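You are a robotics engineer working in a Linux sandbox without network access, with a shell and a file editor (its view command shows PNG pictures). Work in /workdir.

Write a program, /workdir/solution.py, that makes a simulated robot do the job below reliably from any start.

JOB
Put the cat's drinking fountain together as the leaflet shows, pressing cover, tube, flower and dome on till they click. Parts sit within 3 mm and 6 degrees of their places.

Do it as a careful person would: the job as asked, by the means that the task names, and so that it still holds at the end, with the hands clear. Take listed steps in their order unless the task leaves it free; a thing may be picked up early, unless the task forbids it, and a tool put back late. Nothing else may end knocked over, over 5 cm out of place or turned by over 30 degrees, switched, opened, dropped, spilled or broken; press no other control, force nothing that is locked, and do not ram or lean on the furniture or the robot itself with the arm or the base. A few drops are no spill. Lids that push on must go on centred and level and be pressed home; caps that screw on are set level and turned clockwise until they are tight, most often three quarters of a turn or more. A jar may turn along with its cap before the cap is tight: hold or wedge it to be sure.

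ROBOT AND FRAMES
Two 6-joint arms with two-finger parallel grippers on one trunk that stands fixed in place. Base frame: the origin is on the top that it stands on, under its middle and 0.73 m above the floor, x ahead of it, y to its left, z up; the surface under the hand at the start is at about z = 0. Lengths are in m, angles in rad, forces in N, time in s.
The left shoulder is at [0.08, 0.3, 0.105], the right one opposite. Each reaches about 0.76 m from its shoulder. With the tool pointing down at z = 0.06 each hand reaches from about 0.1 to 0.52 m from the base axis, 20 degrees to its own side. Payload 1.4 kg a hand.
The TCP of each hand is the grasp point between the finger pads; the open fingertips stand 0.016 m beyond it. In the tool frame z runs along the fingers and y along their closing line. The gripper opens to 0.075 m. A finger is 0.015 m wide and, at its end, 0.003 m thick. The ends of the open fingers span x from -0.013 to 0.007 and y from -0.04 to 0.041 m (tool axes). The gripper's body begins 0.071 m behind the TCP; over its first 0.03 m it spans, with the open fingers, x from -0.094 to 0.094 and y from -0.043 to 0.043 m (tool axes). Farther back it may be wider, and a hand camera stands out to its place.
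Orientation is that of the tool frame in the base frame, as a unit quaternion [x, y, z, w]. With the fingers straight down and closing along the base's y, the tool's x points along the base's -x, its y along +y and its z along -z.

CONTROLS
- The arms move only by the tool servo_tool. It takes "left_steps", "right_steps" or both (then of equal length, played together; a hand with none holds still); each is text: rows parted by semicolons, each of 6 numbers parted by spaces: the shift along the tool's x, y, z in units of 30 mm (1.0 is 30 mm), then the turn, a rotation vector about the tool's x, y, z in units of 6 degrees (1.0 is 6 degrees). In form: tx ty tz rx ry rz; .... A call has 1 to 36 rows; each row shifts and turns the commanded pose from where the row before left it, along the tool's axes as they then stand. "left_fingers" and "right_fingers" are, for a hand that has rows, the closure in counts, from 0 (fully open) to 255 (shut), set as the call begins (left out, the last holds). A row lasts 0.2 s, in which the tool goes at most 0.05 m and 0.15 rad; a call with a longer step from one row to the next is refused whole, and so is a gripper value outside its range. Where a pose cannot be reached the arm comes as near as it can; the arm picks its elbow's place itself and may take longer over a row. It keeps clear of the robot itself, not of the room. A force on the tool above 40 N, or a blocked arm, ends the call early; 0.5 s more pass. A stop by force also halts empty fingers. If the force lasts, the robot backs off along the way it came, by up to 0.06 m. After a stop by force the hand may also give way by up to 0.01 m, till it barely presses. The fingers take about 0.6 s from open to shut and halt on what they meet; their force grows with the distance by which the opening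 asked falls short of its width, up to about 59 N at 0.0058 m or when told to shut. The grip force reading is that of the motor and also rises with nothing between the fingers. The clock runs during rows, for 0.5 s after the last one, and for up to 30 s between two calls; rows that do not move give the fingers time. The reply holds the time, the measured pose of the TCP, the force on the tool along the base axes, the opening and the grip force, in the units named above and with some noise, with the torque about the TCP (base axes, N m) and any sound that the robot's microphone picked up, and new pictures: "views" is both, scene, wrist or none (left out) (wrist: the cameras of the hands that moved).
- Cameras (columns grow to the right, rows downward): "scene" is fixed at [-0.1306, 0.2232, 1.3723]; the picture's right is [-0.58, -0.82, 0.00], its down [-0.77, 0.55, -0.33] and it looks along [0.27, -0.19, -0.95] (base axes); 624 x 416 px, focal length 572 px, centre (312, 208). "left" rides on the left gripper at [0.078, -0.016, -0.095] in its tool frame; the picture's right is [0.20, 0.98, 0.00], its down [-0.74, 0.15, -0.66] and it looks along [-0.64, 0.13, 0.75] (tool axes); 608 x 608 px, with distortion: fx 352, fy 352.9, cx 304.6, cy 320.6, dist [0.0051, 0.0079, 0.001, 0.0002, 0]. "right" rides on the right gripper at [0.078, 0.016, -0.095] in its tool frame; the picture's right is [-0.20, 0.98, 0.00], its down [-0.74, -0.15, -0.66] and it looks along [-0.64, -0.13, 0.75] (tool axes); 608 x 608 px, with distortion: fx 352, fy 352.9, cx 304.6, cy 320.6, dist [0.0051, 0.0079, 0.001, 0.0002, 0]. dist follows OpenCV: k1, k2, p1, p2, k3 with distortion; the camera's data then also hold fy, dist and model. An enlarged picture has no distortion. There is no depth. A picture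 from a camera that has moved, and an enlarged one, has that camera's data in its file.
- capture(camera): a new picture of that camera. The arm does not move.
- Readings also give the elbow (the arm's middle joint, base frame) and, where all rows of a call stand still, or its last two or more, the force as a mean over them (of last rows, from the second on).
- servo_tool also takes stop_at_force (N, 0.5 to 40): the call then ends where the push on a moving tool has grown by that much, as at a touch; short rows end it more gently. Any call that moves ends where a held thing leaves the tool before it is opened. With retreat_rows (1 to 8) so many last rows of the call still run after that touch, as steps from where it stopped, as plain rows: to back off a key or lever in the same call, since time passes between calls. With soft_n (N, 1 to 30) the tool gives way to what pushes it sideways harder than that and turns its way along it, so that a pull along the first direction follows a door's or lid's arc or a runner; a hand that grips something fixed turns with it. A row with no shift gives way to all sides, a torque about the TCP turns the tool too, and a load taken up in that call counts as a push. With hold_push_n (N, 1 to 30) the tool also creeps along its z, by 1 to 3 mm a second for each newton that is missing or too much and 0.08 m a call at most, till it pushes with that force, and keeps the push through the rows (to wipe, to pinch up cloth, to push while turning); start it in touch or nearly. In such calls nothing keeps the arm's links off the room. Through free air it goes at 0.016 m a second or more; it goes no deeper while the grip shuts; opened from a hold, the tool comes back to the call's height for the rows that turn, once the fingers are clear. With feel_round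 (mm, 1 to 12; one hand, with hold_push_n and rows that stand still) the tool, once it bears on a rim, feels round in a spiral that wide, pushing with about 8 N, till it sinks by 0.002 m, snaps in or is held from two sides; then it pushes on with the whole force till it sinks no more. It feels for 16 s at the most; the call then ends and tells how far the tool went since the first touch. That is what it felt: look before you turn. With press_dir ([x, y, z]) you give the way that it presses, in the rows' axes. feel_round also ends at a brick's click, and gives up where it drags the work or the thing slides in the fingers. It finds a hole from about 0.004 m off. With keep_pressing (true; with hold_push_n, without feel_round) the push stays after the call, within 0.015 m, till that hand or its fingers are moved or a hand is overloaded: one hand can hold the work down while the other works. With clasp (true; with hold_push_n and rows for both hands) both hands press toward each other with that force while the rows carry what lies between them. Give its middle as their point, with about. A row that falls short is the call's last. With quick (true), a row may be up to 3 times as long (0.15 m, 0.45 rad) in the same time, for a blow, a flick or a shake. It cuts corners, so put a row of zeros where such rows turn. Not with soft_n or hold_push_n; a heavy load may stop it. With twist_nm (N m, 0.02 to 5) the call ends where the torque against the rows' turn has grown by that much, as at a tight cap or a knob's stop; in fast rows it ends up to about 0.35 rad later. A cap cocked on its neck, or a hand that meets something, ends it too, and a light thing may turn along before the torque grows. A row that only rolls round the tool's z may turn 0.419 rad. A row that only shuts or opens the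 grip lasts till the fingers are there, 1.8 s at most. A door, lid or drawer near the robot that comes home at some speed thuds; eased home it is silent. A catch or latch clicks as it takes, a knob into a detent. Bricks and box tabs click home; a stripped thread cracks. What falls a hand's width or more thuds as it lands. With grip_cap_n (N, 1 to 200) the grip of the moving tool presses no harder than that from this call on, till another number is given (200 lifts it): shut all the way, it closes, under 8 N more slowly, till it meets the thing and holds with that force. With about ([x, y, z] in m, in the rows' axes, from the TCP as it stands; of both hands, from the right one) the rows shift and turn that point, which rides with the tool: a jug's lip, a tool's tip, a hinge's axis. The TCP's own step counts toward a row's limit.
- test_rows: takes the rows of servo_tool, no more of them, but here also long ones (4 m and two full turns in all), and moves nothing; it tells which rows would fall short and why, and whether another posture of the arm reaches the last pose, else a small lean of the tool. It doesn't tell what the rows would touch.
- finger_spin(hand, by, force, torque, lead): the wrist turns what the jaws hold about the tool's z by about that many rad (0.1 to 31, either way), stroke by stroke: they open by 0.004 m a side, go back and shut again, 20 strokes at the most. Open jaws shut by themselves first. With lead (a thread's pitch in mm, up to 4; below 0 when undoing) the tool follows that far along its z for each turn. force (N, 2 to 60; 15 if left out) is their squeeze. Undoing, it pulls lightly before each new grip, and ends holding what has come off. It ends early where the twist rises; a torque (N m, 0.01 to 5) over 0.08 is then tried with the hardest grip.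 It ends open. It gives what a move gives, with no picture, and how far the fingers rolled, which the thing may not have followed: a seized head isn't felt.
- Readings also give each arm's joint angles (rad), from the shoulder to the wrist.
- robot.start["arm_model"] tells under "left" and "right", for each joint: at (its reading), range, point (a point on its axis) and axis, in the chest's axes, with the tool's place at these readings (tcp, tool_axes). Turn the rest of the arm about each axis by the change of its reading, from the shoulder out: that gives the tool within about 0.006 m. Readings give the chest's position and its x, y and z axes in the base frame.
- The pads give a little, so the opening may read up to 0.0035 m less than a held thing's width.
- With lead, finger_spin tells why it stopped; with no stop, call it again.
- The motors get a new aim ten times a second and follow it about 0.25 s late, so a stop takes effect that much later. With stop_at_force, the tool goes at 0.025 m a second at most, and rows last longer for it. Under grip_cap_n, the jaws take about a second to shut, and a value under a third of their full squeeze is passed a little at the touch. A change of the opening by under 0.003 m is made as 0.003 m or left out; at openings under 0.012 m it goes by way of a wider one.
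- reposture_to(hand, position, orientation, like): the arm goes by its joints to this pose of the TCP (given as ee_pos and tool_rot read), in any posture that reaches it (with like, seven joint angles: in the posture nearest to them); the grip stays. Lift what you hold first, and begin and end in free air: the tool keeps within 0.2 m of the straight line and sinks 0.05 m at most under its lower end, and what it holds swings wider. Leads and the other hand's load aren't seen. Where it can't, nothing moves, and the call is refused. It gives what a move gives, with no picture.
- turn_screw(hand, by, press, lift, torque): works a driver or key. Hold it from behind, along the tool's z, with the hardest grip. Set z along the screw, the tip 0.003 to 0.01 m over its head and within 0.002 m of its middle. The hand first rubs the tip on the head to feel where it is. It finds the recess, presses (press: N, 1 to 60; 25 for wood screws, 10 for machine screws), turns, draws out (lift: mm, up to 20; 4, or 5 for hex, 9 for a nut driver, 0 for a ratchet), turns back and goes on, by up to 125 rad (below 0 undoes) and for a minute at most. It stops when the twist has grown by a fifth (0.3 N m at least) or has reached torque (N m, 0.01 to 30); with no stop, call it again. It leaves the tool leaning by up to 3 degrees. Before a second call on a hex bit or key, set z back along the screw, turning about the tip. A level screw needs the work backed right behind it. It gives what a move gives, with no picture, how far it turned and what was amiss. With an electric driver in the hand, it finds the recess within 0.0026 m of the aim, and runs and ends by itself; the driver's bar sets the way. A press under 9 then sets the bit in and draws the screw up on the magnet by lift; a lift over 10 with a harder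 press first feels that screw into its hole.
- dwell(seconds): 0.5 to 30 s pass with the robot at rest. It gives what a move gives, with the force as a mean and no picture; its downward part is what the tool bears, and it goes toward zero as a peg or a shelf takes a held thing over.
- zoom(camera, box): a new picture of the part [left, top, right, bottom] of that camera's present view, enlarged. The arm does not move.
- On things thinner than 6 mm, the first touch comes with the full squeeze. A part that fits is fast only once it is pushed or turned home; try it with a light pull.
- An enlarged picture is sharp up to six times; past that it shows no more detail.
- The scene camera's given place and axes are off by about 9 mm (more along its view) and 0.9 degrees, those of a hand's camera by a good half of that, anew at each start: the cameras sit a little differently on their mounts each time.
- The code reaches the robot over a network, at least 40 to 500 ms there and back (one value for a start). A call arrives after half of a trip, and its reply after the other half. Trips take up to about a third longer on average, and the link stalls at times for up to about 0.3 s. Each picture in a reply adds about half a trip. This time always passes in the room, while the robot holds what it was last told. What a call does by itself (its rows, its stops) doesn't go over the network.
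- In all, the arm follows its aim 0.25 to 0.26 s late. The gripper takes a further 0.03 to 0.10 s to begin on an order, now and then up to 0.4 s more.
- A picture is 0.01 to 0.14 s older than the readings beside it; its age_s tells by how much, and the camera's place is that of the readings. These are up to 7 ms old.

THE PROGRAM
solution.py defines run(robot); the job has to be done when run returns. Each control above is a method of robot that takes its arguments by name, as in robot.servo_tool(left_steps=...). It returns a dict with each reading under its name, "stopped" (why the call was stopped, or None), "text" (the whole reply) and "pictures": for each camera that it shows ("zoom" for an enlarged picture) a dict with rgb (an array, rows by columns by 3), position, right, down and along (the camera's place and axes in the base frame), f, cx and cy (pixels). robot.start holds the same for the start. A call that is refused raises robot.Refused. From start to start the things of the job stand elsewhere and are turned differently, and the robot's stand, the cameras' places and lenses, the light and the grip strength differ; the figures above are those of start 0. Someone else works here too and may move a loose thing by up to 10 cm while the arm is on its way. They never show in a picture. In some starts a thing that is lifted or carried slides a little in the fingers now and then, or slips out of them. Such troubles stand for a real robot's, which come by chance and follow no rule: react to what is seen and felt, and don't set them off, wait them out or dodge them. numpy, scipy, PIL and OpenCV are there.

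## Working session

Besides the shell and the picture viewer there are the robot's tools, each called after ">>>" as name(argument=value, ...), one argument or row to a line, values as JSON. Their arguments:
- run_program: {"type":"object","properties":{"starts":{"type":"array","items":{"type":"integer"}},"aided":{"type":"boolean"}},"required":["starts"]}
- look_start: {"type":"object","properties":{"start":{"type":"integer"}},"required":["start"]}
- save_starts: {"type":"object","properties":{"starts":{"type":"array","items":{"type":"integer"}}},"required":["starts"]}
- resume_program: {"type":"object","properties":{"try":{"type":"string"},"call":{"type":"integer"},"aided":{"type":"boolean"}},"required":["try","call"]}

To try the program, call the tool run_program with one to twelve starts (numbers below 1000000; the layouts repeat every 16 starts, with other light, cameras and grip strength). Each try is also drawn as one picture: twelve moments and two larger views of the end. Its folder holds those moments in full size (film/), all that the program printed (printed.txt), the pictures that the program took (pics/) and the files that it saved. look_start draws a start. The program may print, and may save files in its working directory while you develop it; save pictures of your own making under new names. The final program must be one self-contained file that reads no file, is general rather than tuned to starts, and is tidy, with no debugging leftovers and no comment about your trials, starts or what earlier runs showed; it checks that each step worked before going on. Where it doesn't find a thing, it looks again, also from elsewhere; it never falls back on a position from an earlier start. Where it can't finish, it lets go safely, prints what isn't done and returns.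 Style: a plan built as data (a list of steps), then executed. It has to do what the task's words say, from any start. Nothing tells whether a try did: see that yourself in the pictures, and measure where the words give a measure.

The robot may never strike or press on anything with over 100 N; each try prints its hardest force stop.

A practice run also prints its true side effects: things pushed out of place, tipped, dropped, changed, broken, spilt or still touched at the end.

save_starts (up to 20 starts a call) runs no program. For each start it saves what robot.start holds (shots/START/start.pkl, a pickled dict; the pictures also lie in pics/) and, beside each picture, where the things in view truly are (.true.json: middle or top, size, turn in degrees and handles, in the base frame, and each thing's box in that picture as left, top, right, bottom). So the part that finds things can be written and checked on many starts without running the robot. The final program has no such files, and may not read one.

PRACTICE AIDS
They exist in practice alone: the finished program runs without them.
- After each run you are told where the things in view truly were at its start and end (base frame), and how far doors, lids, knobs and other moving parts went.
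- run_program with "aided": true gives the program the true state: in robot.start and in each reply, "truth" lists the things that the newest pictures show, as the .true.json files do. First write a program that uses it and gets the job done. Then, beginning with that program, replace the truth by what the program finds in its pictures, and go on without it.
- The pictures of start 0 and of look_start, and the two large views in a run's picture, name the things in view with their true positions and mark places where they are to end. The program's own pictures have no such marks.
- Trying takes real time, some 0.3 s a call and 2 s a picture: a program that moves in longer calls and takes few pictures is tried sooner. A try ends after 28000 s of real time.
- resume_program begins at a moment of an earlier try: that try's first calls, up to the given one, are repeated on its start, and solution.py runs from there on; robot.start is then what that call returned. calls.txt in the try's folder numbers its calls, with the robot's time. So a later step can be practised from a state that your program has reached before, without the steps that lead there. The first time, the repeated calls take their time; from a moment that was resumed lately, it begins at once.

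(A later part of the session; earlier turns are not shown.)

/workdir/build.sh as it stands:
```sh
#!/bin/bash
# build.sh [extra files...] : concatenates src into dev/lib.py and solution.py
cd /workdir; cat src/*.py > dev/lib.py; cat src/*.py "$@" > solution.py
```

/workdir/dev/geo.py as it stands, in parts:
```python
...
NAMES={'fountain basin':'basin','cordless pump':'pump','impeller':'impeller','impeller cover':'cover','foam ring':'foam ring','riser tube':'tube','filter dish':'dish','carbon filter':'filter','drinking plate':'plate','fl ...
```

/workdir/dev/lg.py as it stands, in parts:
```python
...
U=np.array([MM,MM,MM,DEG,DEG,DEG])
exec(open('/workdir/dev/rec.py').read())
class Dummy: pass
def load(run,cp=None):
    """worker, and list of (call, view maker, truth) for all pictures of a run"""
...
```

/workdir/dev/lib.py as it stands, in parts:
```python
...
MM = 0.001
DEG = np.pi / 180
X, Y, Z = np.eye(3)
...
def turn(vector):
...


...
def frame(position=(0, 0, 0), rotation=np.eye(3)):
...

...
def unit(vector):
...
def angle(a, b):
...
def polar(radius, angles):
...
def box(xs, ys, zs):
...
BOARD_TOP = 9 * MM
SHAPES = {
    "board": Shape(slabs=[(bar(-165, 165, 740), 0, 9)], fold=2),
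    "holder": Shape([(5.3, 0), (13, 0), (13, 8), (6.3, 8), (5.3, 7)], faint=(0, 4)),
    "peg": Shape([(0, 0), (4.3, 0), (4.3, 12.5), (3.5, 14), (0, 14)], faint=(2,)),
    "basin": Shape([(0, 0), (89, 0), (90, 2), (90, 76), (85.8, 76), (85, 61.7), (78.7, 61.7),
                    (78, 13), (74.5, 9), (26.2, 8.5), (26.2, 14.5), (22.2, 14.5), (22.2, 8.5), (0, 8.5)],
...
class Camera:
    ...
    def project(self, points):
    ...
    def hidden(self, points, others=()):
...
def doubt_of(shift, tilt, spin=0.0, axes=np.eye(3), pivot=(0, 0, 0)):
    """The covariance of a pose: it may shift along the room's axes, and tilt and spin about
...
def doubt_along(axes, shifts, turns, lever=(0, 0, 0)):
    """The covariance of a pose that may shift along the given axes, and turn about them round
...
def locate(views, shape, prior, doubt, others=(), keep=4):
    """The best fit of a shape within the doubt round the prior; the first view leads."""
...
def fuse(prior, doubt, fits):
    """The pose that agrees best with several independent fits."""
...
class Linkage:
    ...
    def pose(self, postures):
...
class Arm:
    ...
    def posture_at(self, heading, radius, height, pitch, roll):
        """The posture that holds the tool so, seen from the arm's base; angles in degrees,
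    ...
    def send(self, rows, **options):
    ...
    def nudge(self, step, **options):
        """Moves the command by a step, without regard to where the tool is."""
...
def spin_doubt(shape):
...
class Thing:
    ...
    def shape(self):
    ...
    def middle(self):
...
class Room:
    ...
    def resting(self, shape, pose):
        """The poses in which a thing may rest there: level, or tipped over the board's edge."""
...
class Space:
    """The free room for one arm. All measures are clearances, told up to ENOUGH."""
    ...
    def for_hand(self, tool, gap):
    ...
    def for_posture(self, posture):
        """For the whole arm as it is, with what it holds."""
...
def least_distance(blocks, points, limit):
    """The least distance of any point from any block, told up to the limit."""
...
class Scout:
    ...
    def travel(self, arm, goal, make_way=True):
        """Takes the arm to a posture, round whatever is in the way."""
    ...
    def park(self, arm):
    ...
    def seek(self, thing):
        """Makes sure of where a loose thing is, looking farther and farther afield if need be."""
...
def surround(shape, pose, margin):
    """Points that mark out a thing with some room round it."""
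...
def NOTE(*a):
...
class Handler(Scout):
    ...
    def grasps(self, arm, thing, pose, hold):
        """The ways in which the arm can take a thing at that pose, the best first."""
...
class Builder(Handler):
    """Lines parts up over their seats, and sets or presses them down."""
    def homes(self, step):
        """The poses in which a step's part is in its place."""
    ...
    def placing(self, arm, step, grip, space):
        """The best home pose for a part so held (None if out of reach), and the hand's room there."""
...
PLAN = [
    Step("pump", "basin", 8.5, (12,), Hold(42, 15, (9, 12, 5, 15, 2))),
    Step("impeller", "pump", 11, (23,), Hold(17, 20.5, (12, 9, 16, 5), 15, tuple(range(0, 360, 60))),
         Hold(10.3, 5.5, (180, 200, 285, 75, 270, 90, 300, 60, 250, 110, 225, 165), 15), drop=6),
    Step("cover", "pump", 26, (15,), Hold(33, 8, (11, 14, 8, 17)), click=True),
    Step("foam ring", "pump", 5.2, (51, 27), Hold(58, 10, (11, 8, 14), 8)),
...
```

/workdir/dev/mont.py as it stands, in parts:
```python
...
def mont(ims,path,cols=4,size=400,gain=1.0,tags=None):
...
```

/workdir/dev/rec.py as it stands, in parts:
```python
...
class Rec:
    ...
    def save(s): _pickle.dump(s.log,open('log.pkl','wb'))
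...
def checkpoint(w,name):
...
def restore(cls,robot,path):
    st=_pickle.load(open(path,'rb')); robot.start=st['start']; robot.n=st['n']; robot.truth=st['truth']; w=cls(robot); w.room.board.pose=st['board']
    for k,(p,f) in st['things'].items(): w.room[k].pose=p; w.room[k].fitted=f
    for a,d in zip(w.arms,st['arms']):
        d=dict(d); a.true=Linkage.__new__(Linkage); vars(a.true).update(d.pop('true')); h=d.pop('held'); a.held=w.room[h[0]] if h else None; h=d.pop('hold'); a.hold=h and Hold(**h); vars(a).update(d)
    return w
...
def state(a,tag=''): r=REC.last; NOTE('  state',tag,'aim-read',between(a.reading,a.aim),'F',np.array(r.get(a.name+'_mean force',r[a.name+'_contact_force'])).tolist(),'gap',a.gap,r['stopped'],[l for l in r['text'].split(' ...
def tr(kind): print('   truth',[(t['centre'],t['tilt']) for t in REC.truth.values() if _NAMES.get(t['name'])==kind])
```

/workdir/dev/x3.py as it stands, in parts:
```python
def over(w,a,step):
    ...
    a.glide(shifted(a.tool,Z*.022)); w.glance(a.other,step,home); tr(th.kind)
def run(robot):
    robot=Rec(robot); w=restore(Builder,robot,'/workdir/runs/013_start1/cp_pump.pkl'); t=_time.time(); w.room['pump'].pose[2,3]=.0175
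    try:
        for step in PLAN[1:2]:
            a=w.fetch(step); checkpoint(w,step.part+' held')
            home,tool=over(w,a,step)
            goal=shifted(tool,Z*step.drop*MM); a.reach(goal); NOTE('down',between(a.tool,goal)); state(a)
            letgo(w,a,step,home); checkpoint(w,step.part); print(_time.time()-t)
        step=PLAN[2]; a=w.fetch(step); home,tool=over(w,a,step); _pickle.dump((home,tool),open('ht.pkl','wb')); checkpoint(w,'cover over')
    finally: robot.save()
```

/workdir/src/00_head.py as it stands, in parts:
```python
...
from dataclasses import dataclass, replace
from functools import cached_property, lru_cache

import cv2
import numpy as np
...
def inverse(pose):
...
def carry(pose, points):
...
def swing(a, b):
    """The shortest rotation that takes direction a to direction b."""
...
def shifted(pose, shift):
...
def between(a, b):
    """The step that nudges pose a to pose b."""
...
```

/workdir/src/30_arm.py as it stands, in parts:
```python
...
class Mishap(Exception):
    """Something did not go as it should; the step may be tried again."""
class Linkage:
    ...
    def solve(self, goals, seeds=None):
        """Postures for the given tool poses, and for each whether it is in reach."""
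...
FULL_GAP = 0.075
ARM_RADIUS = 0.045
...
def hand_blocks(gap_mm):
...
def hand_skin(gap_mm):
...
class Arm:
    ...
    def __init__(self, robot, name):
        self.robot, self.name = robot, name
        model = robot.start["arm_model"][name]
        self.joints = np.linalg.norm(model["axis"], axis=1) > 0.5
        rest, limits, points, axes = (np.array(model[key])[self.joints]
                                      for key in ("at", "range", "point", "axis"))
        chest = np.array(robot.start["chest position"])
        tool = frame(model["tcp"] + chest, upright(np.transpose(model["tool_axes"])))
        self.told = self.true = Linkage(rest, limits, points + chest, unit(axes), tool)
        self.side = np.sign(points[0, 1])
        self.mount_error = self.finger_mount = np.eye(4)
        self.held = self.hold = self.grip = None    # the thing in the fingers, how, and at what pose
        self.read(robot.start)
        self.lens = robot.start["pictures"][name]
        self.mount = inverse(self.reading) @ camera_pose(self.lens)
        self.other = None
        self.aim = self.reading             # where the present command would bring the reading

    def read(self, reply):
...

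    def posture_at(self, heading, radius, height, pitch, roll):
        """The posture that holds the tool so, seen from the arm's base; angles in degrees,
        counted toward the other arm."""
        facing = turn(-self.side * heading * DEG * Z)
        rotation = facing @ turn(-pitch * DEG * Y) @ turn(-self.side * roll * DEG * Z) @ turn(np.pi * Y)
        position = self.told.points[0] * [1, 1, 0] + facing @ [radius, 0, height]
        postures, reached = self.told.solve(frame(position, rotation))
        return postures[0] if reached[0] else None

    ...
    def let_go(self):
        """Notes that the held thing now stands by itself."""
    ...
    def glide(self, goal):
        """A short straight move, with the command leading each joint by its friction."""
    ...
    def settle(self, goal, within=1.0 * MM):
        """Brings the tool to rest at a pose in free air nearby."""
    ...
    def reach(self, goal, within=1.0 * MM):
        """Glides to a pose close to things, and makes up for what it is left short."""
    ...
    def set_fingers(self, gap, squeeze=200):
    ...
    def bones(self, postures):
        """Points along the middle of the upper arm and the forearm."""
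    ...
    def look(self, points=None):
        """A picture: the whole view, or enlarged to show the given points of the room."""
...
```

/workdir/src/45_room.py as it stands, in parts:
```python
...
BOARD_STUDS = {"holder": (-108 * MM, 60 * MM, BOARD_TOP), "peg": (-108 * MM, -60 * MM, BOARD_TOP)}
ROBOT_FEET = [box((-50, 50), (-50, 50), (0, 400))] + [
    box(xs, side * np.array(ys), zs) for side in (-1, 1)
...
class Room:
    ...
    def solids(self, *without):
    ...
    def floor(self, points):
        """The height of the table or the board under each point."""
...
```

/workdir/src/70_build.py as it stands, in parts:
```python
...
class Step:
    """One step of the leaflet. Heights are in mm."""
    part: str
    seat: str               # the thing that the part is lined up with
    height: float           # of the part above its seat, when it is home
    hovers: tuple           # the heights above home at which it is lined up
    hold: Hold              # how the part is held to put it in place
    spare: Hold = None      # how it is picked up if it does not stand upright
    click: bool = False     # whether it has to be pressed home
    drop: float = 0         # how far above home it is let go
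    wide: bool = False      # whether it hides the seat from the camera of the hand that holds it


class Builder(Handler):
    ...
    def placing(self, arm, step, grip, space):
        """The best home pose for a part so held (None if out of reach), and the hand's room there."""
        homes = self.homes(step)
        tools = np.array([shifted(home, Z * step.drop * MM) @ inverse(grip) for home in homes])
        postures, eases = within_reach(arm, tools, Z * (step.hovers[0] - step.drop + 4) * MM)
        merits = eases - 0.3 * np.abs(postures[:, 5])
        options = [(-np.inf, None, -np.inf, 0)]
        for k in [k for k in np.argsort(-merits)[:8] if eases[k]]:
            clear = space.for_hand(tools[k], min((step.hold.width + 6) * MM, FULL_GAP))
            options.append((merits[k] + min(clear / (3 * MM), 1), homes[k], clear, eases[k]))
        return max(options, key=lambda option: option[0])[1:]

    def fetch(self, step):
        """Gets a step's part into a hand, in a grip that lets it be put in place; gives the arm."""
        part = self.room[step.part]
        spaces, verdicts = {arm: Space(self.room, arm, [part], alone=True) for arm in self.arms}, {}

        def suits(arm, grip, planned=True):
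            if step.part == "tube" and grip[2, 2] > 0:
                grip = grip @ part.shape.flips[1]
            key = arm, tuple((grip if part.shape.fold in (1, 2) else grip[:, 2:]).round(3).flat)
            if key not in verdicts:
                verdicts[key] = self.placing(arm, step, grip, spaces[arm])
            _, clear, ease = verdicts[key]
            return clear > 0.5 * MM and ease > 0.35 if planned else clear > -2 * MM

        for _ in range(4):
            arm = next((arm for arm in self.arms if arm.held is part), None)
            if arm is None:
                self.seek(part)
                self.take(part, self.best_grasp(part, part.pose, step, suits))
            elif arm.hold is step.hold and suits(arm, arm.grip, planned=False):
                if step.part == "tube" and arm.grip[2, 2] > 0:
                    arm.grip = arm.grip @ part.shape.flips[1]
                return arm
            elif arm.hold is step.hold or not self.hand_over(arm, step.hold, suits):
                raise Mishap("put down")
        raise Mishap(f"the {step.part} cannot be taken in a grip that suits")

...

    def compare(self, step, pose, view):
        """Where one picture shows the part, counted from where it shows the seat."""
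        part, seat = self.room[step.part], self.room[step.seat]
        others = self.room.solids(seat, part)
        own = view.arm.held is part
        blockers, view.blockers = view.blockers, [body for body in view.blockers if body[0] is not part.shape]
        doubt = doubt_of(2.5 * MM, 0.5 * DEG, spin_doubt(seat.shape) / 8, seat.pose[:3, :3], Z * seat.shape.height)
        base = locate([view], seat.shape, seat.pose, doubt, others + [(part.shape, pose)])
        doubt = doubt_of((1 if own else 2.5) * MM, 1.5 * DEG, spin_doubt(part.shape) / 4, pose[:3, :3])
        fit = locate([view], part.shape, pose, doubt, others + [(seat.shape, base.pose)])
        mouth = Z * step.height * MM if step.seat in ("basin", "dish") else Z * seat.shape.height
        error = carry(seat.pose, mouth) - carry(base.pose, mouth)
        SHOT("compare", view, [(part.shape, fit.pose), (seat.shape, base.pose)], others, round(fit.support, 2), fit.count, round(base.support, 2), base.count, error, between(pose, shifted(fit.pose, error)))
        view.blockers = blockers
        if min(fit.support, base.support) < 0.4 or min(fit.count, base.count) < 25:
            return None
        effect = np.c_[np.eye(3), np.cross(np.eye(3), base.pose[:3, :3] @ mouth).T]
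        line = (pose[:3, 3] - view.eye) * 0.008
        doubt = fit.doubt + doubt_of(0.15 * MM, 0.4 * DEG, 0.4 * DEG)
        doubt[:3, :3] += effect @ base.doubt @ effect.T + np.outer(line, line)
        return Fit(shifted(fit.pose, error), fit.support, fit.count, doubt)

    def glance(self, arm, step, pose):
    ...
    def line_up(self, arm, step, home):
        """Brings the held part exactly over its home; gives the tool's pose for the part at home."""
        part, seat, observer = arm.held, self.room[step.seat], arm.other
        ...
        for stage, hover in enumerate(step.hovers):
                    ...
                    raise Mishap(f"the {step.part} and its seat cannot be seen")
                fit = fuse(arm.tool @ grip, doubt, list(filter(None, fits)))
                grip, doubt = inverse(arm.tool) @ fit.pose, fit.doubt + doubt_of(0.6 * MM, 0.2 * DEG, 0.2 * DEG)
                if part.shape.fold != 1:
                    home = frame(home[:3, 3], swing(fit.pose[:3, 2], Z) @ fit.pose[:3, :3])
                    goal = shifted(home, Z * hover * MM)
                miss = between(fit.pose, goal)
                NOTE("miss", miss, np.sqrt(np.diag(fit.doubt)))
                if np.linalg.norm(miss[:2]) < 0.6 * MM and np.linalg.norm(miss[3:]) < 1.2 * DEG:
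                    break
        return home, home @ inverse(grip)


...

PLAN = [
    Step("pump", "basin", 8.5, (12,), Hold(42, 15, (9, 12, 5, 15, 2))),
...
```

>>> resume_program(
  try="013_start1",
  call=150,
  aided=true,
)

```text
start 1: the program crashed; ended at 406 s after 100 calls; force stops 0; side effects: none; picture: runs/017_start1/film.png
truly, at the start (base frame, m): cordless pump middle [0.263, 0.215, 0.024], turned 132.0 degrees; impeller middle [0.241, -0.109, 0.021], turned 37.0 degrees; foam ring middle [0.106, -0.119, 0.01], turned 18.0 degrees; filter dish middle [0.449, 0.222, 0.022], turned -22.0 degrees; carbon filter middle [0.243, 0.307, 0.019], turned 90.0 degrees; carbon filter middle [0.243, -0.337, 0.019], turned -90.0 degrees; drinking plate middle [0.4, -0.225, 0.021], turned -90.0 degrees; impeller cover middle [0.154, -0.246, 0.018], turned 13.0 degrees; riser tube middle [0.129, 0.225, 0.008], turned -100.0 degrees; flower spout middle [0.094, 0.08, 0.013], turned 105.0 degrees; flower dome middle [0.275, -0.22, 0.018], turned 74.0 degrees; fountain leaflet middle [0.632, -0.186, 0.133], turned -91.0 degrees; fountain basin middle [0.375, -0.015, 0.047], turned -90.0 degrees; drying board middle [0.33, -0.015, 0.012], turned -90.0 degrees; linen napkin middle [0.568, -0.602, 0.131], its own corners [[0.735, -0.441, 0.132], [0.431, -0.437, 0.134], [0.413, -0.744, 0.131], [0.718, -0.749, 0.131]], 100% lying open; badge stand leaflet middle [0.175, -0.309, -0.207], turned -180.0 degrees
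truly, at the end (base frame, m): cordless pump middle [0.374, -0.015, 0.032], turned 82.0 degrees; foam ring middle [0.106, -0.119, 0.01], turned 18.0 degrees; carbon filter middle [0.243, -0.337, 0.019], turned -90.0 degrees; drinking plate middle [0.4, -0.225, 0.021], turned -90.0 degrees; impeller cover middle [0.154, -0.246, 0.018], turned 12.0 degrees; riser tube middle [0.129, 0.225, 0.008], turned -100.0 degrees; flower spout middle [0.094, 0.08, 0.013], turned 105.0 degrees; flower dome middle [0.275, -0.22, 0.018], turned 74.0 degrees; fountain basin middle [0.375, -0.015, 0.047], turned -90.0 degrees; drying board middle [0.33, -0.015, 0.012], turned -90.0 degrees; fountain leaflet middle [0.632, -0.186, 0.133], turned -91.0 degrees; badge stand leaflet middle [0.175, -0.309, -0.207], turned -180.0 degrees
 0.6] tilt 55.8/56 pic 7 [-0.5 -0.3 -2.3 -0.1  0.7 -0.2]
CHECKPOINT impeller held call 208
merit [np.float64(0.0020922318087068853), np.float64(1.0)]
#216 t352 compare right pic 8 0.59 183.0272 0.49 115.6266 [ 2.2  1.9 -2.4] [ 3.   2.6 -2.6  0.1 -0.4  0. ]
#217 t352 compare left pic 9 0.68 304.5595 0.69 291.2227 [ 1.5 -1.2 -1.5] [ 2.2 -1.4 -0.4 -0.3  0.2 -0.1]
#217 t352 miss [-2.   1.5  2.  -0.1  0.1  0. ] [0.1 0.2 0.2 0.3 0.3 0.3]
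#223 t364 compare right pic 10 0.68 185.2514 0.61 132.1216 [ 1.6 -0.6 -1.1] [ 0.8 -0.7 -1.3  0.4 -0.4 -0.3]
#224 t364 compare left pic 11 0.72 296.728 0.67 289.0868 [ 1.  -1.7 -1.6] [ 1.4 -2.4 -1.6 -0.1  0.1 -0.2]
#224 t364 miss [ 0.9 -0.5 -1.1 -0.   0.1  0. ] [0.1 0.2 0.2 0.2 0.2 0.2]
#229 t375 compare right pic 12 0.67 189.7045 0.63 133.8369 [ 1.5 -1.1 -0.7] [ 2.  -0.2 -1.3 -0.2 -0.3 -0.1]
#230 t375 compare left pic 13 0.7 297.9975 0.68 293.0942 [ 1.7 -1.  -1.4] [ 1.8 -1.3 -0.5 -0.1  0.2 -0.1]
#230 t375 miss [-1.2 -0.3 -0.5  0.1 -0.1 -0. ] [0.1 0.2 0.2 0.2 0.2 0.2]
#235 t385 compare right pic 14 0.62 201.5189 0.59 126.1486 [ 1.4 -1.  -0.8] [ 1.6 -0.6 -1.5  0.4 -0.5 -0. ]
#236 t385 compare left pic 15 0.71 305.9907 0.68 277.4887 [ 0.9 -1.8 -1.6] [ 1.3 -1.7 -0.8 -0.1  0.3 -0.1]
#236 t385 miss [ 0.5 -0.3  1.1 -0.1 -0.  -0. ] [0.1 0.2 0.2 0.2 0.2 0.2]
#238 t387 down [-0.  -0.3  0.1 -0.1 -0.  -0.1]
#238 t387   state  aim-read [-0.3  0.2  2.2 -0.3 -0.4 -0.3] F [5.3, -7.1, 0.9] gap 0.0169 None []
#242 t391 compare right pic 16 0.68 223.0283 0.51 116.1806 [ 1.4 -1.6 -0.3] [-0.4 -0.3  1.8  0.6 -0.2  0.3]
   truth [([0.374, -0.014, 0.041], 0)]
CHECKPOINT impeller call 242
352.9414629936218
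#250 t406 inspect cover sup 0.82 n310 err[ 0.5 -0.7 -0.2] tilt 23.3/23 pic 17
Traceback (most recent call last):
  File "solution.py", line 1913, in run
    step=PLAN[2]; a=w.fetch(step); home,tool=over(w,a,step); _pickle.dump((home,tool),open('ht.pkl','wb')); checkpoint(w,'cover over')
                    ~~~~~~~^^^^^^
  File "solution.py", line 1744, in fetch
    self.take(part, self.best_grasp(part, part.pose, step, suits))
                    ~~~~~~~~~~~~~~~^^^^^^^^^^^^^^^^^^^^^^^^^^^^^^
  File "solution.py", line 1759, in best_grasp
    raise Mishap(f"the {step.part} cannot be reached")
<run_path>.Mishap: the cover cannot be reached
```

```bash
cd /workdir/dev && cat > syn.py <<'E'
from lg import *
import json
def synth(s):
    rb=Dummy(); rb.start=pickle.load(open(f'/workdir/shots/{s}/start.pkl','rb')); w=Builder(rb); room=w.room
    ts={}
    for f in glob.glob(f'/workdir/shots/{s}/pics/*.true.json'):
        for t in json.load(open(f)): ts[t['name'],t['centre'][1]>0 if t['name']=='carbon filter' else 0]=t
    b=ts['drying board',0]; room.board.pose=frame([*b['centre'][:2],0],turn(Z*(b['yaw']+90)*DEG))
    for (n,side),t in ts.items():
        k=NAMES.get(n)
        if not k: continue
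        th=room[('first filter' if side else 'second filter') if k=='filter' else k]; c=np.array(t['centre']); R=turn(Z*t['yaw']*DEG)
        if t['tilt']>=45: R=R@turn(Y*t['tilt']*DEG)
        elif t['tilt']>1:
            P=frame(c-Z*th.shape.height/2,R); o=room.resting(th.shape,P)[-1]; d=unit(o[:3,2]*[1,1,0]) if angle(o[:3,2],Z)>.01 else -X
            R=turn(np.cross(Z,d)*t['tilt']*DEG)@R
        th.pose=frame(c-R[:,2]*th.shape.height/2,R)
    return w
E
cat > t27.py <<'E'
from syn import *
for s in map(int,sys.argv[1:]):
    w=synth(s); room=w.room; out=[]
    for step in PLAN:
        part=room[step.part]
        if part.pose is None: out.append(step.part+':unseen')
        else:
            spaces={arm: Space(room, arm, [part], alone=True) for arm in w.arms}; memo={}
            def suits(a,g):
                if step.part=='tube' and g[2,2]>0: g=g@part.shape.flips[1]
                k=a,tuple((g if part.shape.fold in (1,2) else g[:,2:]).round(3).flat)
                if k not in memo: memo[k]=w.placing(a,step,g,spaces[a])
                return memo[k][1]>.5*MM and memo[k][2]>.35
            gs=sorted((g for a in w.arms for g in w.grasps(a,part,part.pose,step.hold)),key=lambda g:-g.merit)
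            g=next((g for g in gs if suits(g.arm,g.grip)),None)
            if g is None or g.merit<1.2:
                sp=[g for a in w.arms for g in w.grasps(a,part,part.pose,step.spare)] if step.spare else []
                out.append('%s%s t%d: %s'%(step.part,(part.middle[:2]/MM).astype(int),angle(part.pose[:3,2],Z)/DEG,'%.1f'%g.merit if g else 'unsuited' if gs else 'spare %.1f'%max(g.merit for g in sp) if sp else 'NONE'))
        part.pose=w.homes(step)[1 if step.part=='dish' else 0]; part.fitted=True
    print(s,' | '.join(out),flush=True)
E
(python t27.py 0 1 2 3 4 5 6 7 > /tmp/a.txt &  python t27.py 8 9 10 11 12 13 14 15 > /tmp/b.txt; wait); cat /tmp/a.txt /tmp/b.txt
```

```text
Traceback (most recent call last):
  File "/workdir/dev/t27.py", line 3, in <module>
    w=synth(s); room=w.room; out=[]
  File "/workdir/dev/syn.py", line 7, in synth
    for t in json.load(open(f)): ts[t['name'],t['centre'][1]>0 if t['name']=='carbon filter' else 0]=t
                                    ~^^^^^^^^
TypeError: string indices must be integers, not 'str'
Traceback (most recent call last):
  File "/workdir/dev/t27.py", line 3, in <module>
    w=synth(s); room=w.room; out=[]
  File "/workdir/dev/syn.py", line 7, in synth
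    for t in json.load(open(f)): ts[t['name'],t['centre'][1]>0 if t['name']=='carbon filter' else 0]=t
                                    ~^^^^^^^^
TypeError: string indices must be integers, not 'str'
```

```bash
cd /workdir/dev && python -c "
import json,glob;d=json.load(open(glob.glob('/workdir/shots/0/pics/*.true.json')[0]));print(d.keys())"; sed -i "s/for t in json.load(open(f)):/for t in json.load(open(f))['things']:/" syn.py; (python t27.py 0 1 2 3 4 5 6 7 > /tmp/a.txt &  python t27.py 8 9 10 11 12 13 14 15 > /tmp/b.txt; wait); cat /tmp/a.txt /tmp/b.txt
```

```text
dict_keys(['time_s', 'things'])
0 foam ring[ 152 -219] t12: NONE | tube[ 230 -238] t90: spare 2.2
1 cover[ 154 -246] t22: NONE | tube[129 225] t90: spare 1.4
2 tube[ 141 -179] t90: spare 1.9 | first filter[204 331] t0: NONE
3 tube[ 304 -348] t90: spare 2.2 | second filter[ 202 -323] t0: NONE | flower:unseen
4 tube[271 110] t90: spare 2.2 | first filter[211 322] t0: NONE | second filter[ 194 -334] t0: NONE
5 tube[285 164] t90: spare 2.2 | dome[249 -25] t0: 1.0
6 pump[153 -22] t19: NONE | tube[304 111] t90: spare 2.2
7 impeller[113 120] t180: spare 2.5 | cover:unseen | tube[251 -78] t90: spare 2.2 | first filter[216 310] t0: unsuited | second filter[ 206 -328] t0: NONE
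8 cover[157  66] t26: NONE | foam ring:unseen | tube[150 219] t90: spare 1.6 | second filter[ 154 -343] t11: NONE
9 tube[ 122 -133] t90: spare 2.2 | first filter[202 345] t0: NONE
10 tube[ 136 -109] t90: spare 2.2 | flower:unseen
11 tube[ 151 -101] t78: spare 2.3
12 impeller[108 162] t180: spare 2.5 | tube[ 210 -223] t90: spare 2.2
13 cover[108 194] t0: NONE | tube[ 262 -193] t90: spare 2.2
14 tube[193 -52] t90: spare 2.2
15 pump[155 -29] t20: NONE | tube[ 127 -119] t90: spare 1.9
```

```bash
cd /workdir/dev && cat > t28.py <<'E'
from syn import *
w=synth(4); a=w.arms[0]
for r in (.06,.08,.1,.12,.14,.16,.18):
    out=[]
    for roll in (0,60,90,110):
        ps=[p for p in range(-60,61,3) if a.posture_at(0,r,.025,p,roll) is not None]
        out.append('%d:%s'%(roll,(ps[0],ps[-1]) if ps else None))
    print(r,*out)
print(a.told.limits, a.told.points)
w2,L2=load('012_*'); V=[L2[k][0]() for k in list(L2)[4:28]]
sc=[(np.mean(~v.hidden(np.array([[0,0,z] for z in (0.0,.03,.06,.1,.15,.2)]))),i) for i,v in enumerate(V)]; sc.sort(reverse=True); print(sc[:4])
ims=[]
for _,i in sc[:3]:
    v=V[i]; im=np.clip(v.rgb*1.6,0,255).astype(np.uint8)
    for r,z in ((.05,0),(.05,.012),(.025,.05),(.025,.1),(.025,.15)):
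        for u in v.project(np.c_[polar(r,np.linspace(0,6.28,30)),np.full(30,z)]):
            if abs(u).max()<2000: cv2.circle(im,tuple(u.astype(int)),1,(255,0,0),-1)
    ims.append(im)
mont(ims,'../pics/a.png',cols=3,size=500)
E
python t28.py
```

```text
0.06 0:(-60, 30) 60:(-60, 60) 90:(-60, 60) 110:(-60, 60)
0.08 0:(-60, 33) 60:(-60, 60) 90:(-60, 60) 110:(-57, 60)
0.1 0:(-60, 39) 60:(-60, 60) 90:(-57, 60) 110:(-54, 60)
0.12 0:(-60, 42) 60:(-57, 60) 90:(-54, 60) 110:(-51, 60)
0.14 0:(-57, 48) 60:(-54, 60) 90:(-51, 51) 110:(-48, 48)
0.16 0:(-51, 51) 60:(-48, 51) 90:(-45, 45) 110:(-45, 42)
0.18 0:(-45, 54) 60:(-45, 51) 90:(-42, 45) 110:(-42, 42)
[[-2.6  3. ]
 [-1.5  2.1]
 [ 0.   3.1]
 [-1.5  1.5]
 [ 0.   3.1]
 [-2.1  2.1]] [[0.1 0.3 0.1]
 [0.1 0.3 0.1]
 [0.2 0.3 0.3]
 [0.4 0.3 0.4]
 [0.5 0.3 0.3]
 [0.4 0.3 0.2]]
[(np.float64(0.8333333333333334), 4), (np.float64(0.6666666666666666), 16), (np.float64(0.5), 11), (np.float64(0.0), 23)]
```

View /workdir/pics/a.png

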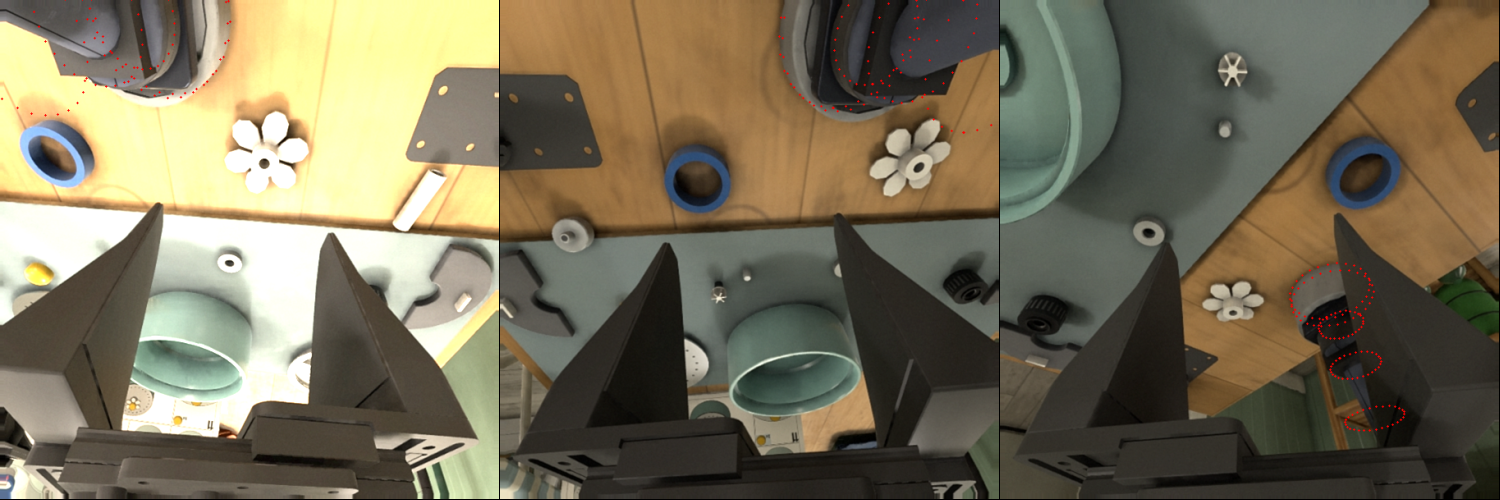

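```bash
cd /workdir && cat > src/60_handle.py <<'E'


# ---------------------------------------------------------------- picking up and handing over

PAD = np.array([1, 0, 12]) * MM         # the point between the fingertips that takes hold
BACK = frame(-0.04 * Z)                 # from a grasp to where the hand waits before it
PITCH_CHANGES = (0, 3, -3, 6, -6, 10, -10, 15, -15, 22, -22, *range(30, 340, 15))


@dataclass(frozen=True)
class Hold:
    """A way to take a thing: across a width (mm) at a height on its axis (mm), best with the tool
    tipped by the pitch (degrees) from straight down that axis."""
    width: float
    height: float
    pitch: float
    squeeze: float = 25
    spins: tuple = tuple(range(0, 360, 15))
    offset: float = 0

    def opening(self, spare):
        return min((self.width + spare) * MM, FULL_GAP)


@lru_cache(None)
def grips(kind, hold):
    """The poses in the tool's axes in which a thing can be so held, and the drawback of each."""
    shape, found, drawbacks = SHAPES[kind], [], []
    place, blocks = np.array([hold.offset, 0, hold.height]) * MM, hand_blocks(round(hold.width + 1))
    for change in PITCH_CHANGES:
        tipped = turn((180 - hold.pitch - change) * DEG * Y)
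        for shallow in 0, 2:
            poses = [frame(PAD + shallow * MM * Z) @ inverse(frame(place, turn(spin * DEG * Z) @ tipped)) @ flip
                     for flip in shape.flips for spin in hold.spins]
            if least_distance(blocks, carry(poses[0], shape.skin), 0) > -0.5 * MM:
                found += poses
                drawbacks += [min(abs(change), 360 - change, 20) / 25 + 0.3 * shallow] * len(poses)
    return np.array(found), np.array(drawbacks)


def right_way_up(shape, grip):
    """The same grip, with the end of a two-ended thing that is nearer the hand as its top."""
    return min((grip @ flip for flip in shape.flips), key=lambda option: option[2, 2])


@dataclass
class Grasp:
    arm: Arm
    hold: Hold
    grip: np.ndarray
    opening: float
    posture: np.ndarray         # in which the arm waits before the thing
    merit: float


def ease(linkage, postures):
    """How far postures are from the joints' limits, from 0 (at one) to 1 (well away)."""
    room = np.minimum(postures - linkage.limits[:, 0], linkage.limits[:, 1] - postures)
    return np.clip(room / 0.25, 0, 1).min(-1)


def within_reach(arm, tools, *shifts):
    """For tool poses and each shift of them: the postures, and the least ease (0 if out of reach)."""
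    if not len(tools):
        return np.zeros((0, 6)), np.zeros(0)
    postures, reached = arm.true.solve(tools)
    least = ease(arm.true, postures) * reached
    for shift in shifts:
        kept = np.flatnonzero(least)
        moved = tools[kept].copy()
        moved[:, :3, 3] += (np.zeros((len(tools), 3)) + shift)[kept]
        if len(kept):
            others, reached = arm.true.solve(moved, postures[kept])
            least[kept] = np.minimum(least[kept], ease(arm.true, others) * reached)
    return postures, least


class Handler(Scout):
    """Takes things into the fingers, passes them on and stands them down."""

    def grasps(self, thing, pose, hold):
        """The ways in which either arm can take a thing at that pose, the best first."""
        options, drawbacks = grips(thing.kind, hold)
        tools = pose @ np.linalg.inv(options)
        kept = tools[:, 2, 2] < -0.55
        tools, options, drawbacks, found = tools[kept], options[kept], drawbacks[kept], []
        for arm in self.arms:
            ahead = tools[:, :3, 3] - (tools @ BACK)[:, :3, 3]
            hovers, eases = within_reach(arm, tools @ BACK, ahead, ahead + 0.025 * Z)
            merits = eases - drawbacks - 0.3 * (1 + tools[:, 2, 2]) - arm.bad_luck(hovers)
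            space = Space(self.room, arm, [thing], alone=True)
            for k in [k for k in np.argsort(-merits) if eases[k]][:250]:
                for spare in 16, 8:
                    clear = space.for_hand(tools[k], hold.opening(spare))
                    if clear > 0.7 * MM:
                        merit = merits[k] + min(clear / (6 * MM), 1) + spare / 32
                        found.append(Grasp(arm, hold, options[k], hold.opening(spare), hovers[k], merit))
                    if clear > 5 * MM or clear < -8 * MM:
                        break
        return sorted(found, key=lambda grasp: -grasp.merit)

    def take(self, thing, grasp):
        """Closes the fingers on a thing, after a last look at it from close by."""
        arm, shape, giver = grasp.arm, thing.shape, grasp.arm.other
        handed = giver.held is thing
        pose = giver.tool @ giver.grip if handed else thing.pose
        arm.failures.append(grasp.posture)
        arm.set_fingers(grasp.opening)
        self.travel(arm, grasp.posture)
        arm.settle(pose @ inverse(grasp.grip) @ BACK, 3 * MM)
        view = arm.look(surround(shape, pose, 8 * MM))
        view.blockers = [body for body in view.blockers if body[0] is not shape]
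        doubt = doubt_of(2.2 * MM, min(3 * DEG, 1 * MM / shape.radius), spin_doubt(shape) / 4,
                         pose[:3, :3], Z * shape.height / 2)
        fit = locate([view], shape, pose, doubt, self.room.solids(thing))
        NOTE("take", thing, fit, [view], between(pose, fit.pose))
        if fit.support < 0.4:
            raise Mishap(f"the {thing.kind} is no longer where it was")
        tool = fit.pose @ inverse(grasp.grip)
        arm.settle(tool @ frame(-0.016 * Z))
        arm.reach(tool)
        NOTE("reached", between(arm.tool, tool))
        arm.set_fingers(0, grasp.hold.squeeze)
        NOTE("gap", arm.gap)
        if abs(arm.gap / MM - grasp.hold.width + 0.5) > 2.6:
            arm.set_fingers(grasp.opening)
            arm.glide(tool @ BACK)
            raise Mishap(f"the fingers did not close on the {thing.kind}")
        arm.failures.pop()
        arm.held, arm.hold, arm.grip = thing, grasp.hold, right_way_up(shape, grasp.grip)
        thing.pose = None
        if handed:
            giver.held = None
            giver.set_fingers(giver.hold.opening(14))
            giver.glide(giver.tool @ BACK)
        else:
            arm.glide(shifted(arm.tool, 0.025 * Z))
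        self.measure_grip(arm)

    def measure_grip(self, arm):
        """Looks at what the hand holds, to see how it sits in the fingers."""
        thing, tool = arm.held, arm.tool
        view = arm.look(surround(thing.shape, tool @ arm.grip, 8 * MM))
        lever = tool[:3, :3] @ (PAD - arm.grip[:3, 3])
        for slack in 1, 2.5:
            doubt = doubt_along(tool[:3, :3], np.array([2 * slack, 0.5, 2 * slack]) * MM,
                                np.array([1.5, 5 * slack, 1.5]) * DEG, lever)
            fit = locate([view], thing.shape, tool @ arm.grip, doubt)
            NOTE("grip", thing, fit, [view], between(arm.grip, inverse(tool) @ fit.pose))
            if fit.support > 0.48:
                arm.grip = inverse(tool) @ fit.pose
                return

    def meetings(self, giver, hold, suits):
        """Postures in which the giver can offer its load, each with the other hand's grasp."""
        taker, thing, random = giver.other, giver.held, np.random.default_rng(0)
        blocks, skin = hand_blocks(round(hold.opening(12) / MM)), hand_skin(round(giver.gap / MM))
        options, drawbacks = grips(thing.kind, hold)
        clear = np.array([least_distance(blocks, carry(grip @ inverse(giver.grip), skin), 5 * MM)
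                          if suits(taker, grip) else 0 for grip in options])
        options, drawbacks = options[clear > 1.5 * MM], (drawbacks - clear / (5 * MM))[clear > 1.5 * MM]
        if not len(options):
            return
        postures = random.uniform(*(giver.told.limits.T + [[0.15], [-0.15]]), (300000, 6))
        poses = giver.true.pose(postures) @ giver.grip
        kept = np.flatnonzero(np.all(np.abs(poses[:, :3, 3] - [0.27, 0, 0.21]) < [0.08, 0.1, 0.06], 1))
        offers, picks = random.choice(kept, 12000), random.integers(len(options), size=12000)
        tools = poses[offers] @ np.linalg.inv(options)[picks]
        kept = tools[:, :3, 2] @ unit(np.array([0.5, -taker.side, -0.8])) > 0.5
        postures, picks, tools = postures[offers[kept]], picks[kept], tools[kept]
        hovers, eases = within_reach(taker, tools @ BACK, (tools - tools @ BACK)[:, :3, 3])
        merits = (eases + ease(giver.true, postures) - drawbacks[picks] - taker.bad_luck(hovers)
                  - 0.5 * (tools[:, 2, 2] + giver.true.pose(postures)[:, 2, 2]))
        spaces = [Space(self.room, arm, alone=True) for arm in (giver, taker)]
        for k in [k for k in np.argsort(-merits) if eases[k]][:150]:
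            apart = np.linalg.norm(giver.bones(postures[k])[:, None] - taker.bones(hovers[k]), axis=2).min()
            clear = min(spaces[0].for_posture(postures[k]), spaces[1].for_posture(hovers[k]))
            if apart > 2 * ARM_RADIUS + 0.05 and clear > 0.02:
                yield postures[k], Grasp(taker, hold, options[picks[k]], hold.opening(12), hovers[k], merits[k])

    def hand_over(self, giver, hold, suits):
        """Passes the load to the other hand, in a grip that suits; tells whether there was a way."""
        for posture, grasp in self.meetings(giver, hold, suits):
            NOTE("meeting", list(posture.round(2)), list(grasp.posture.round(2)), grasp.merit)
            self.park(grasp.arm)
            self.travel(giver, posture)
            self.measure_grip(giver)
            self.take(giver.held, grasp)
            self.park(giver)
            return True
        return False

    def free_spots(self, arm):
        """Poses in which the arm can stand its load upright on the board, the handiest first."""
        shape, space = arm.held.shape, Space(self.room, arm, alone=True)
        places = np.mgrid[0.18:0.48:0.02, -0.34:0.35:0.02, BOARD_TOP:1].reshape(3, -1).T
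        places = places[np.argsort(np.linalg.norm(places - [0.3, 0.17 * arm.side, 0], axis=1))]
        places = places[space.tree.query(places + Z * 0.01)[0] > min(shape.radius, 0.04) + 0.015]
        for place in places[:120]:
            poses = np.array([frame(place, turn(spin * DEG * Z)) for spin in range(0, 360, 20)])
            tools = poses @ inverse(arm.grip)
            postures, eases = within_reach(arm, shifted_all(tools, 0.03 * Z), -0.03 * Z)
            for k in np.argsort(0.2 * np.abs(postures[:, 5]) - eases)[:1 if shape.fold in (0, 6) else 9]:
                corners = carry(poses[k], shape.corners)
                if (eases[k] > 0.3 and np.all(self.room.floor(corners) > 0)
                        and space.tree.query(corners)[0].min() > 0.015
                        and space.for_hand(tools[k], arm.hold.opening(10)) > 1 * MM
                        and space.for_posture(postures[k]) > 0.012):
                    yield poses[k], postures[k]

    def stand_down(self, arm, pose, posture):
        """Stands the load on a free spot."""
        self.travel(arm, posture)
        self.measure_grip(arm)
        tool = pose @ inverse(arm.grip)
        arm.settle(shifted(tool, 0.015 * Z), 2 * MM)
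        arm.reach(shifted(tool, -0.5 * MM * Z))
        self.release(arm, pose)

    def release(self, arm, pose):
        """Lets go of the load, which stands at that pose, and lifts the hand clear."""
        arm.let_go().pose = pose
        arm.set_fingers(arm.hold.opening(8))
        arm.glide(shifted(arm.tool, 0.02 * Z))


def shifted_all(poses, shift):
    return frame(shift) @ poses
E
sed -i 's/shifted_all(tools, 0.03 \* Z)/frame(0.03 * Z) @ tools/' src/60_handle.py && python - <<'E'
s=open('/workdir/src/60_handle.py').read()
s=s[:s.index("\n\ndef shifted_all")]
open('/workdir/src/60_handle.py','w').write(s)
s=open('/workdir/src/30_arm.py').read()
s=s.replace("""        self.other = None
""","""        self.other = None
        self.failures = []                  # postures from which a grasp went wrong
""")
s=s.replace('''    def posture_at(''','''    def bad_luck(self, postures):
        """For each posture, about how many grasps have failed from there."""
        return sum(1.5 * np.exp(-np.sum((postures - failure) ** 2, 1) / 0.1) for failure in self.failures)

    def posture_at(''')
open('/workdir/src/30_arm.py','w').write(s)
s=open('/workdir/src/45_room.py').read()
s=s.replace("ROBOT_FEET = [box((-50, 50), (-50, 50), (0, 400))] + [","ROBOT_FEET = [box((-46, 46), (-46, 46), (0, 15)), box((-50, 38), (-42, 42), (0, 400))] + [")
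open('/workdir/src/45_room.py','w').write(s)
s=open('/workdir/src/70_build.py').read()
a=s.index("    def fetch("); b=s.index("    def compare(")
s=s[:a]+'''    def judge(self, step):
        """A test of whether a part in some grip of some arm can be put in place."""
        part, verdicts = self.room[step.part], {}
        spaces = {arm: Space(self.room, arm, [part], alone=True) for arm in self.arms}

        def suits(arm, grip, planned=True):
            grip = right_way_up(part.shape, grip)
            key = arm, tuple((grip if part.shape.fold in (1, 2) else grip[:, 2:]).round(3).flat)
            if key not in verdicts and angle(grip[:3, 2], -Z) < 35 * DEG:
                verdicts[key] = self.placing(arm, step, grip, spaces[arm])[1:]
            clear, at_ease = verdicts.get(key, (-1, 0))
            return clear > 0.5 * MM and at_ease > 0.35 if planned else clear > -2 * MM
        return suits

    def final_grasp(self, step, pose, suits):
        """The best grasp, if there is one, in which a part at that pose can go straight to its place."""
        grasps = self.grasps(self.room[step.part], pose, step.hold)
        return next((grasp for grasp in grasps if suits(grasp.arm, grasp.grip)), None)

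    def first_grasp(self, step, suits):
        """The best grasp of a part where it lies, even if the grip has to be changed afterwards."""
        part = self.room[step.part]
        final = self.final_grasp(step, part.pose, suits)
        if final and final.merit > 1:
            return final
        grasps = [grasp for hold in step.spares or [step.hold] for grasp in self.grasps(part, part.pose, hold)[:1]]
        grasps += self.grasps(part, part.pose, step.hold)[:1] * (not grasps)
        best = max(grasps, key=lambda grasp: grasp.merit, default=None)
        if best is None:
            raise Mishap(f"the {step.part} cannot be reached")
        return final if final and final.merit > best.merit - 0.7 else best

    def change_grip(self, arm, step, suits):
        """Stands the load down where it can be taken better, or passes it to the other hand."""
        def upright_in(_, grip):
            return angle(grip[:3, 2], -Z) < 35 * DEG

        if upright_in(arm, arm.grip):
            for pose, posture in islice(self.free_spots(arm), 60):
                final = self.final_grasp(step, pose, suits)
                if final and final.merit > 1.3:
                    return self.stand_down(arm, pose, posture)
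        if not any(self.hand_over(arm, step.hold, test) for test in (suits, upright_in, lambda *_: True)):
            raise Mishap(f"there is no way to get a better grip on the {step.part}")

    def fetch(self, step):
        """Gets a step's part into a hand, in a grip that lets it be put in place; gives the arm."""
        part, suits = self.room[step.part], self.judge(step)
        for _ in range(6):
            arm = next((arm for arm in self.arms if arm.held is part), None)
            if arm is None:
                self.seek(part)
                self.take(part, self.first_grasp(step, suits))
            elif arm.hold is step.hold and suits(arm, arm.grip, planned=False):
                return arm
            else:
                self.change_grip(arm, step, suits)
        raise Mishap(f"the {step.part} cannot be taken in a grip that suits")

'''+s[b:]
s=s.replace("min((step.hold.width + 6) * MM, FULL_GAP)","step.hold.opening(6)")
s=s.replace("    spare: Hold = None      # how it is picked up if it does not stand upright","    spares: tuple = ()      # how it is picked up if it does not stand upright")
a=s.index("                fit = fuse(arm.tool @ grip"); b=s.index("        return home, home @")
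s=s[:a]+'''                fit = fuse(arm.tool @ grip, doubt, list(filter(None, fits)))
                change = between(arm.tool @ grip, fit.pose)
                grip, doubt = inverse(arm.tool) @ fit.pose, fit.doubt + doubt_of(0.6 * MM, 0.2 * DEG, 0.2 * DEG)
                if part.shape.fold != 1:
                    home = frame(home[:3, 3], swing(fit.pose[:3, 2], Z) @ fit.pose[:3, :3])
                    goal = shifted(home, Z * hover * MM)
                NOTE("change", change, between(fit.pose, goal))
                if np.linalg.norm(change[:2]) < 0.8 * MM and np.linalg.norm(change[3:]) < 1.2 * DEG:
                    break
'''+s[b:]
a=s.index("PLAN = [")
s=s[:a]+'''FILTER_TAB = Hold(4, 13, 15, 25, (90, 270), 8)

PLAN = [
    Step("pump", "basin", 8.5, (12,), Hold(42, 15, 9)),
    Step("impeller", "pump", 11.4, (23,), Hold(17.5, 20.5, 12, 15, tuple(range(0, 360, 60))),
         (Hold(10.3, 5.5, 180, 15),), drop=6),
    Step("cover", "pump", 26, (15,), Hold(33, 8, 12), click=True),
    Step("foam ring", "pump", 5.2, (51, 27), Hold(58, 10, 11, 8)),
    Step("tube", "cover", 14, (15,), Hold(16, 40, 14), (Hold(16, 16, 90), Hold(16, 16, 270)), click=True),
    Step("dish", "tube", 3.7, (61,), Hold(38, 18, 18), wide=True),
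    Step("first filter", "dish", 3.5, (28, 15), FILTER_TAB),
    Step("second filter", "dish", 3.5, (28, 15), FILTER_TAB),
    Step("plate", "tube", 23, (42,), Hold(34, 17.5, 18), wide=True),
    Step("flower", "tube", 48, (16,), Hold(24, 18.5, 18), (Hold(24, 3.5, 180),), click=True),
    Step("dome", "flower", 18, (14,), Hold(32, 7, 18), click=True),
]
'''
open('/workdir/src/70_build.py','w').write(s)
s=open('/workdir/src/00_head.py').read()
s=s.replace("from functools import cached_property, lru_cache\n","from functools import cached_property, lru_cache\nfrom itertools import islice\n")
open('/workdir/src/00_head.py','w').write(s)
E
./build.sh; cd dev; cat > t27.py <<'E'
from syn import *
for s in map(int,sys.argv[1:]):
    w=synth(s); room=w.room; out=[]
    for step in PLAN:
        part=room[step.part]; t0=time.time()
        if part.pose is not None:
            suits=w.judge(step); d='%s%s t%d:'%(step.part,(part.middle[:2]/MM).astype(int),angle(part.pose[:3,2],Z)/DEG)
            try:
                g=w.first_grasp(step,suits); a=g.arm; fin=g.hold is step.hold and suits(a,g.grip)
                d+=' %s m%.1f p%d'%(a.name[0],g.merit,np.arctan2(g.grip[0,2],-g.grip[2,2])/DEG)
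                if not fin:
                    a.held,a.hold,a.grip,a.gap,part.pose=part,g.hold,right_way_up(part.shape,g.grip),g.hold.width*MM,None
                    w.stand_down=lambda arm,pose,q: log.append('down%s'%(pose[:2,3]/MM).astype(int))
                    def ho(arm,hold,test):
                        m=next(w.meetings(arm,hold,test),None); log.append('ho%.1f'%m[1].merit if m else 'noho'); return bool(m)
                    log=[]; w.hand_over=ho
                    try: w.change_grip(a,step,suits)
                    finally: d+=' '+' '.join(log); a.held=None; a.gap=.075
                if not fin or g.merit<1.2: out.append(d+' %.0fs'%(time.time()-t0))
            except Mishap as e: out.append(d+' FAIL '+str(e))
        part.pose=w.homes(step)[1 if step.part=='dish' else 0]; part.fitted=True
    print(s,' | '.join(out),flush=True)
E
(python t27.py 0 1 2 3 4 5 6 7 > /tmp/a.txt &  python t27.py 8 9 10 11 12 13 14 15 > /tmp/b.txt; wait); cat /tmp/a.txt /tmp/b.txt
```

```text
0 tube[ 230 -238] t90: r m2.2 p-90 ho3.6 7s
1 cover[ 154 -246] t22: r m1.6 p48 noho noho ho2.6 6s | tube[129 225] t90: l m1.4 p-90 ho3.7 7s
2 tube[ 141 -179] t90: r m2.2 p90 ho3.6 8s | first filter[204 331] t0: l m1.7 p6 down[300 180] 1s
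3 tube[ 304 -348] t90: r m2.2 p-90 ho3.6 6s | second filter[ 202 -323] t0: r m1.7 p6 down[ 240 -160] 1s
4 tube[271 110] t90: l m2.2 p-90 ho3.6 8s | first filter[211 322] t0: l m1.9 p0 down[320 139] 1s | second filter[ 194 -334] t0: r m1.7 p15 down[ 260 -160] 1s
5 tube[285 164] t90: l m2.2 p-90 ho3.6 8s
6 tube[304 111] t90: l m2.2 p-90 ho3.6 7s
7 impeller[113 120] t180: l m2.5 p180 ho3.1 4s | tube[251 -78] t90: r m2.2 p90 ho3.6 8s | first filter[216 310] t0: l m1.9 p0 down[300 180] 1s | second filter[ 206 -328] t0: r m1.8 p0 down[ 240 -160] 2s
8 tube[150 219] t90: l m2.0 p90 ho3.6 8s | second filter[ 154 -343] t11: r m0.1 p29 down[ 260 -180] 1s
9 tube[ 122 -133] t90: r m2.2 p90 ho3.6 7s | first filter[202 345] t0: l m1.7 p15 down[339 139] 1s
10 tube[ 136 -109] t90: r m2.2 p-90 ho3.6 8s
11 tube[ 151 -101] t78: l m2.5 p-90 ho3.6 8s
12 impeller[108 162] t180: l m2.5 p180 ho3.0 4s | tube[ 210 -223] t90: r m2.2 p-90 ho3.6 7s
13 tube[ 262 -193] t90: r m2.2 p-90 ho3.6 8s
14 tube[193 -52] t90: l m2.2 p-90 ho3.6 8s
15 tube[ 127 -119] t90: r m2.2 p-90 ho3.6 8s
```

```bash
cd /workdir && python - <<'E'
s=open('/workdir/src/70_build.py').read()
s=s.replace("        if upright_in(arm, arm.grip):\n","        if angle(arm.grip[:3, 2], -Z) < 55 * DEG:\n")
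open('/workdir/src/70_build.py','w').write(s)
s=open('dev/rec.py').read()
s=s.replace("a.hold=h and Hold(**h);","a.hold=next((x for st_ in PLAN for x in (st_.hold,*st_.spares) if vars(x)==h),None);")
open('dev/rec.py','w').write(s)
s=open('dev/x3.py').read()
s=s[:s.index('def run')]+'''def run(robot):
    robot=Rec(robot); w=restore(Builder,robot,'/workdir/runs/017_start1/cp_impeller.pkl'); t=_time.time()
    try:
        step=PLAN[2]; a=w.fetch(step); home,tool=over(w,a,step); _pickle.dump((home,tool),open('ht.pkl','wb')); checkpoint(w,'cover over')
        a.glide(tool); NOTE('down',between(a.tool,tool)); state(a); w.glance(a.other,step,a.tool@a.grip); tr('cover')
        for k in range(2):
            a.nudge(np.r_[0,0,-.005,0,0,0]); NOTE('down',between(a.tool,tool)); state(a)
        w.glance(a.other,step,a.tool@a.grip); tr('cover'); checkpoint(w,'cover down')
        for n in (10,20,30):
            a.send(np.zeros((15,6)),hold_push_n=n,press_dir=(-Z@a.tool[:3,:3]).tolist()); NOTE('press',n,between(a.tool,tool)); state(a)
            w.glance(a.other,step,a.tool@a.grip); tr('cover'); tr('basin')
    finally: robot.save()
'''
open('dev/x3.py','w').write(s)
E
./build.sh dev/rec.py dev/x3.py
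```

```text
(no output)
```

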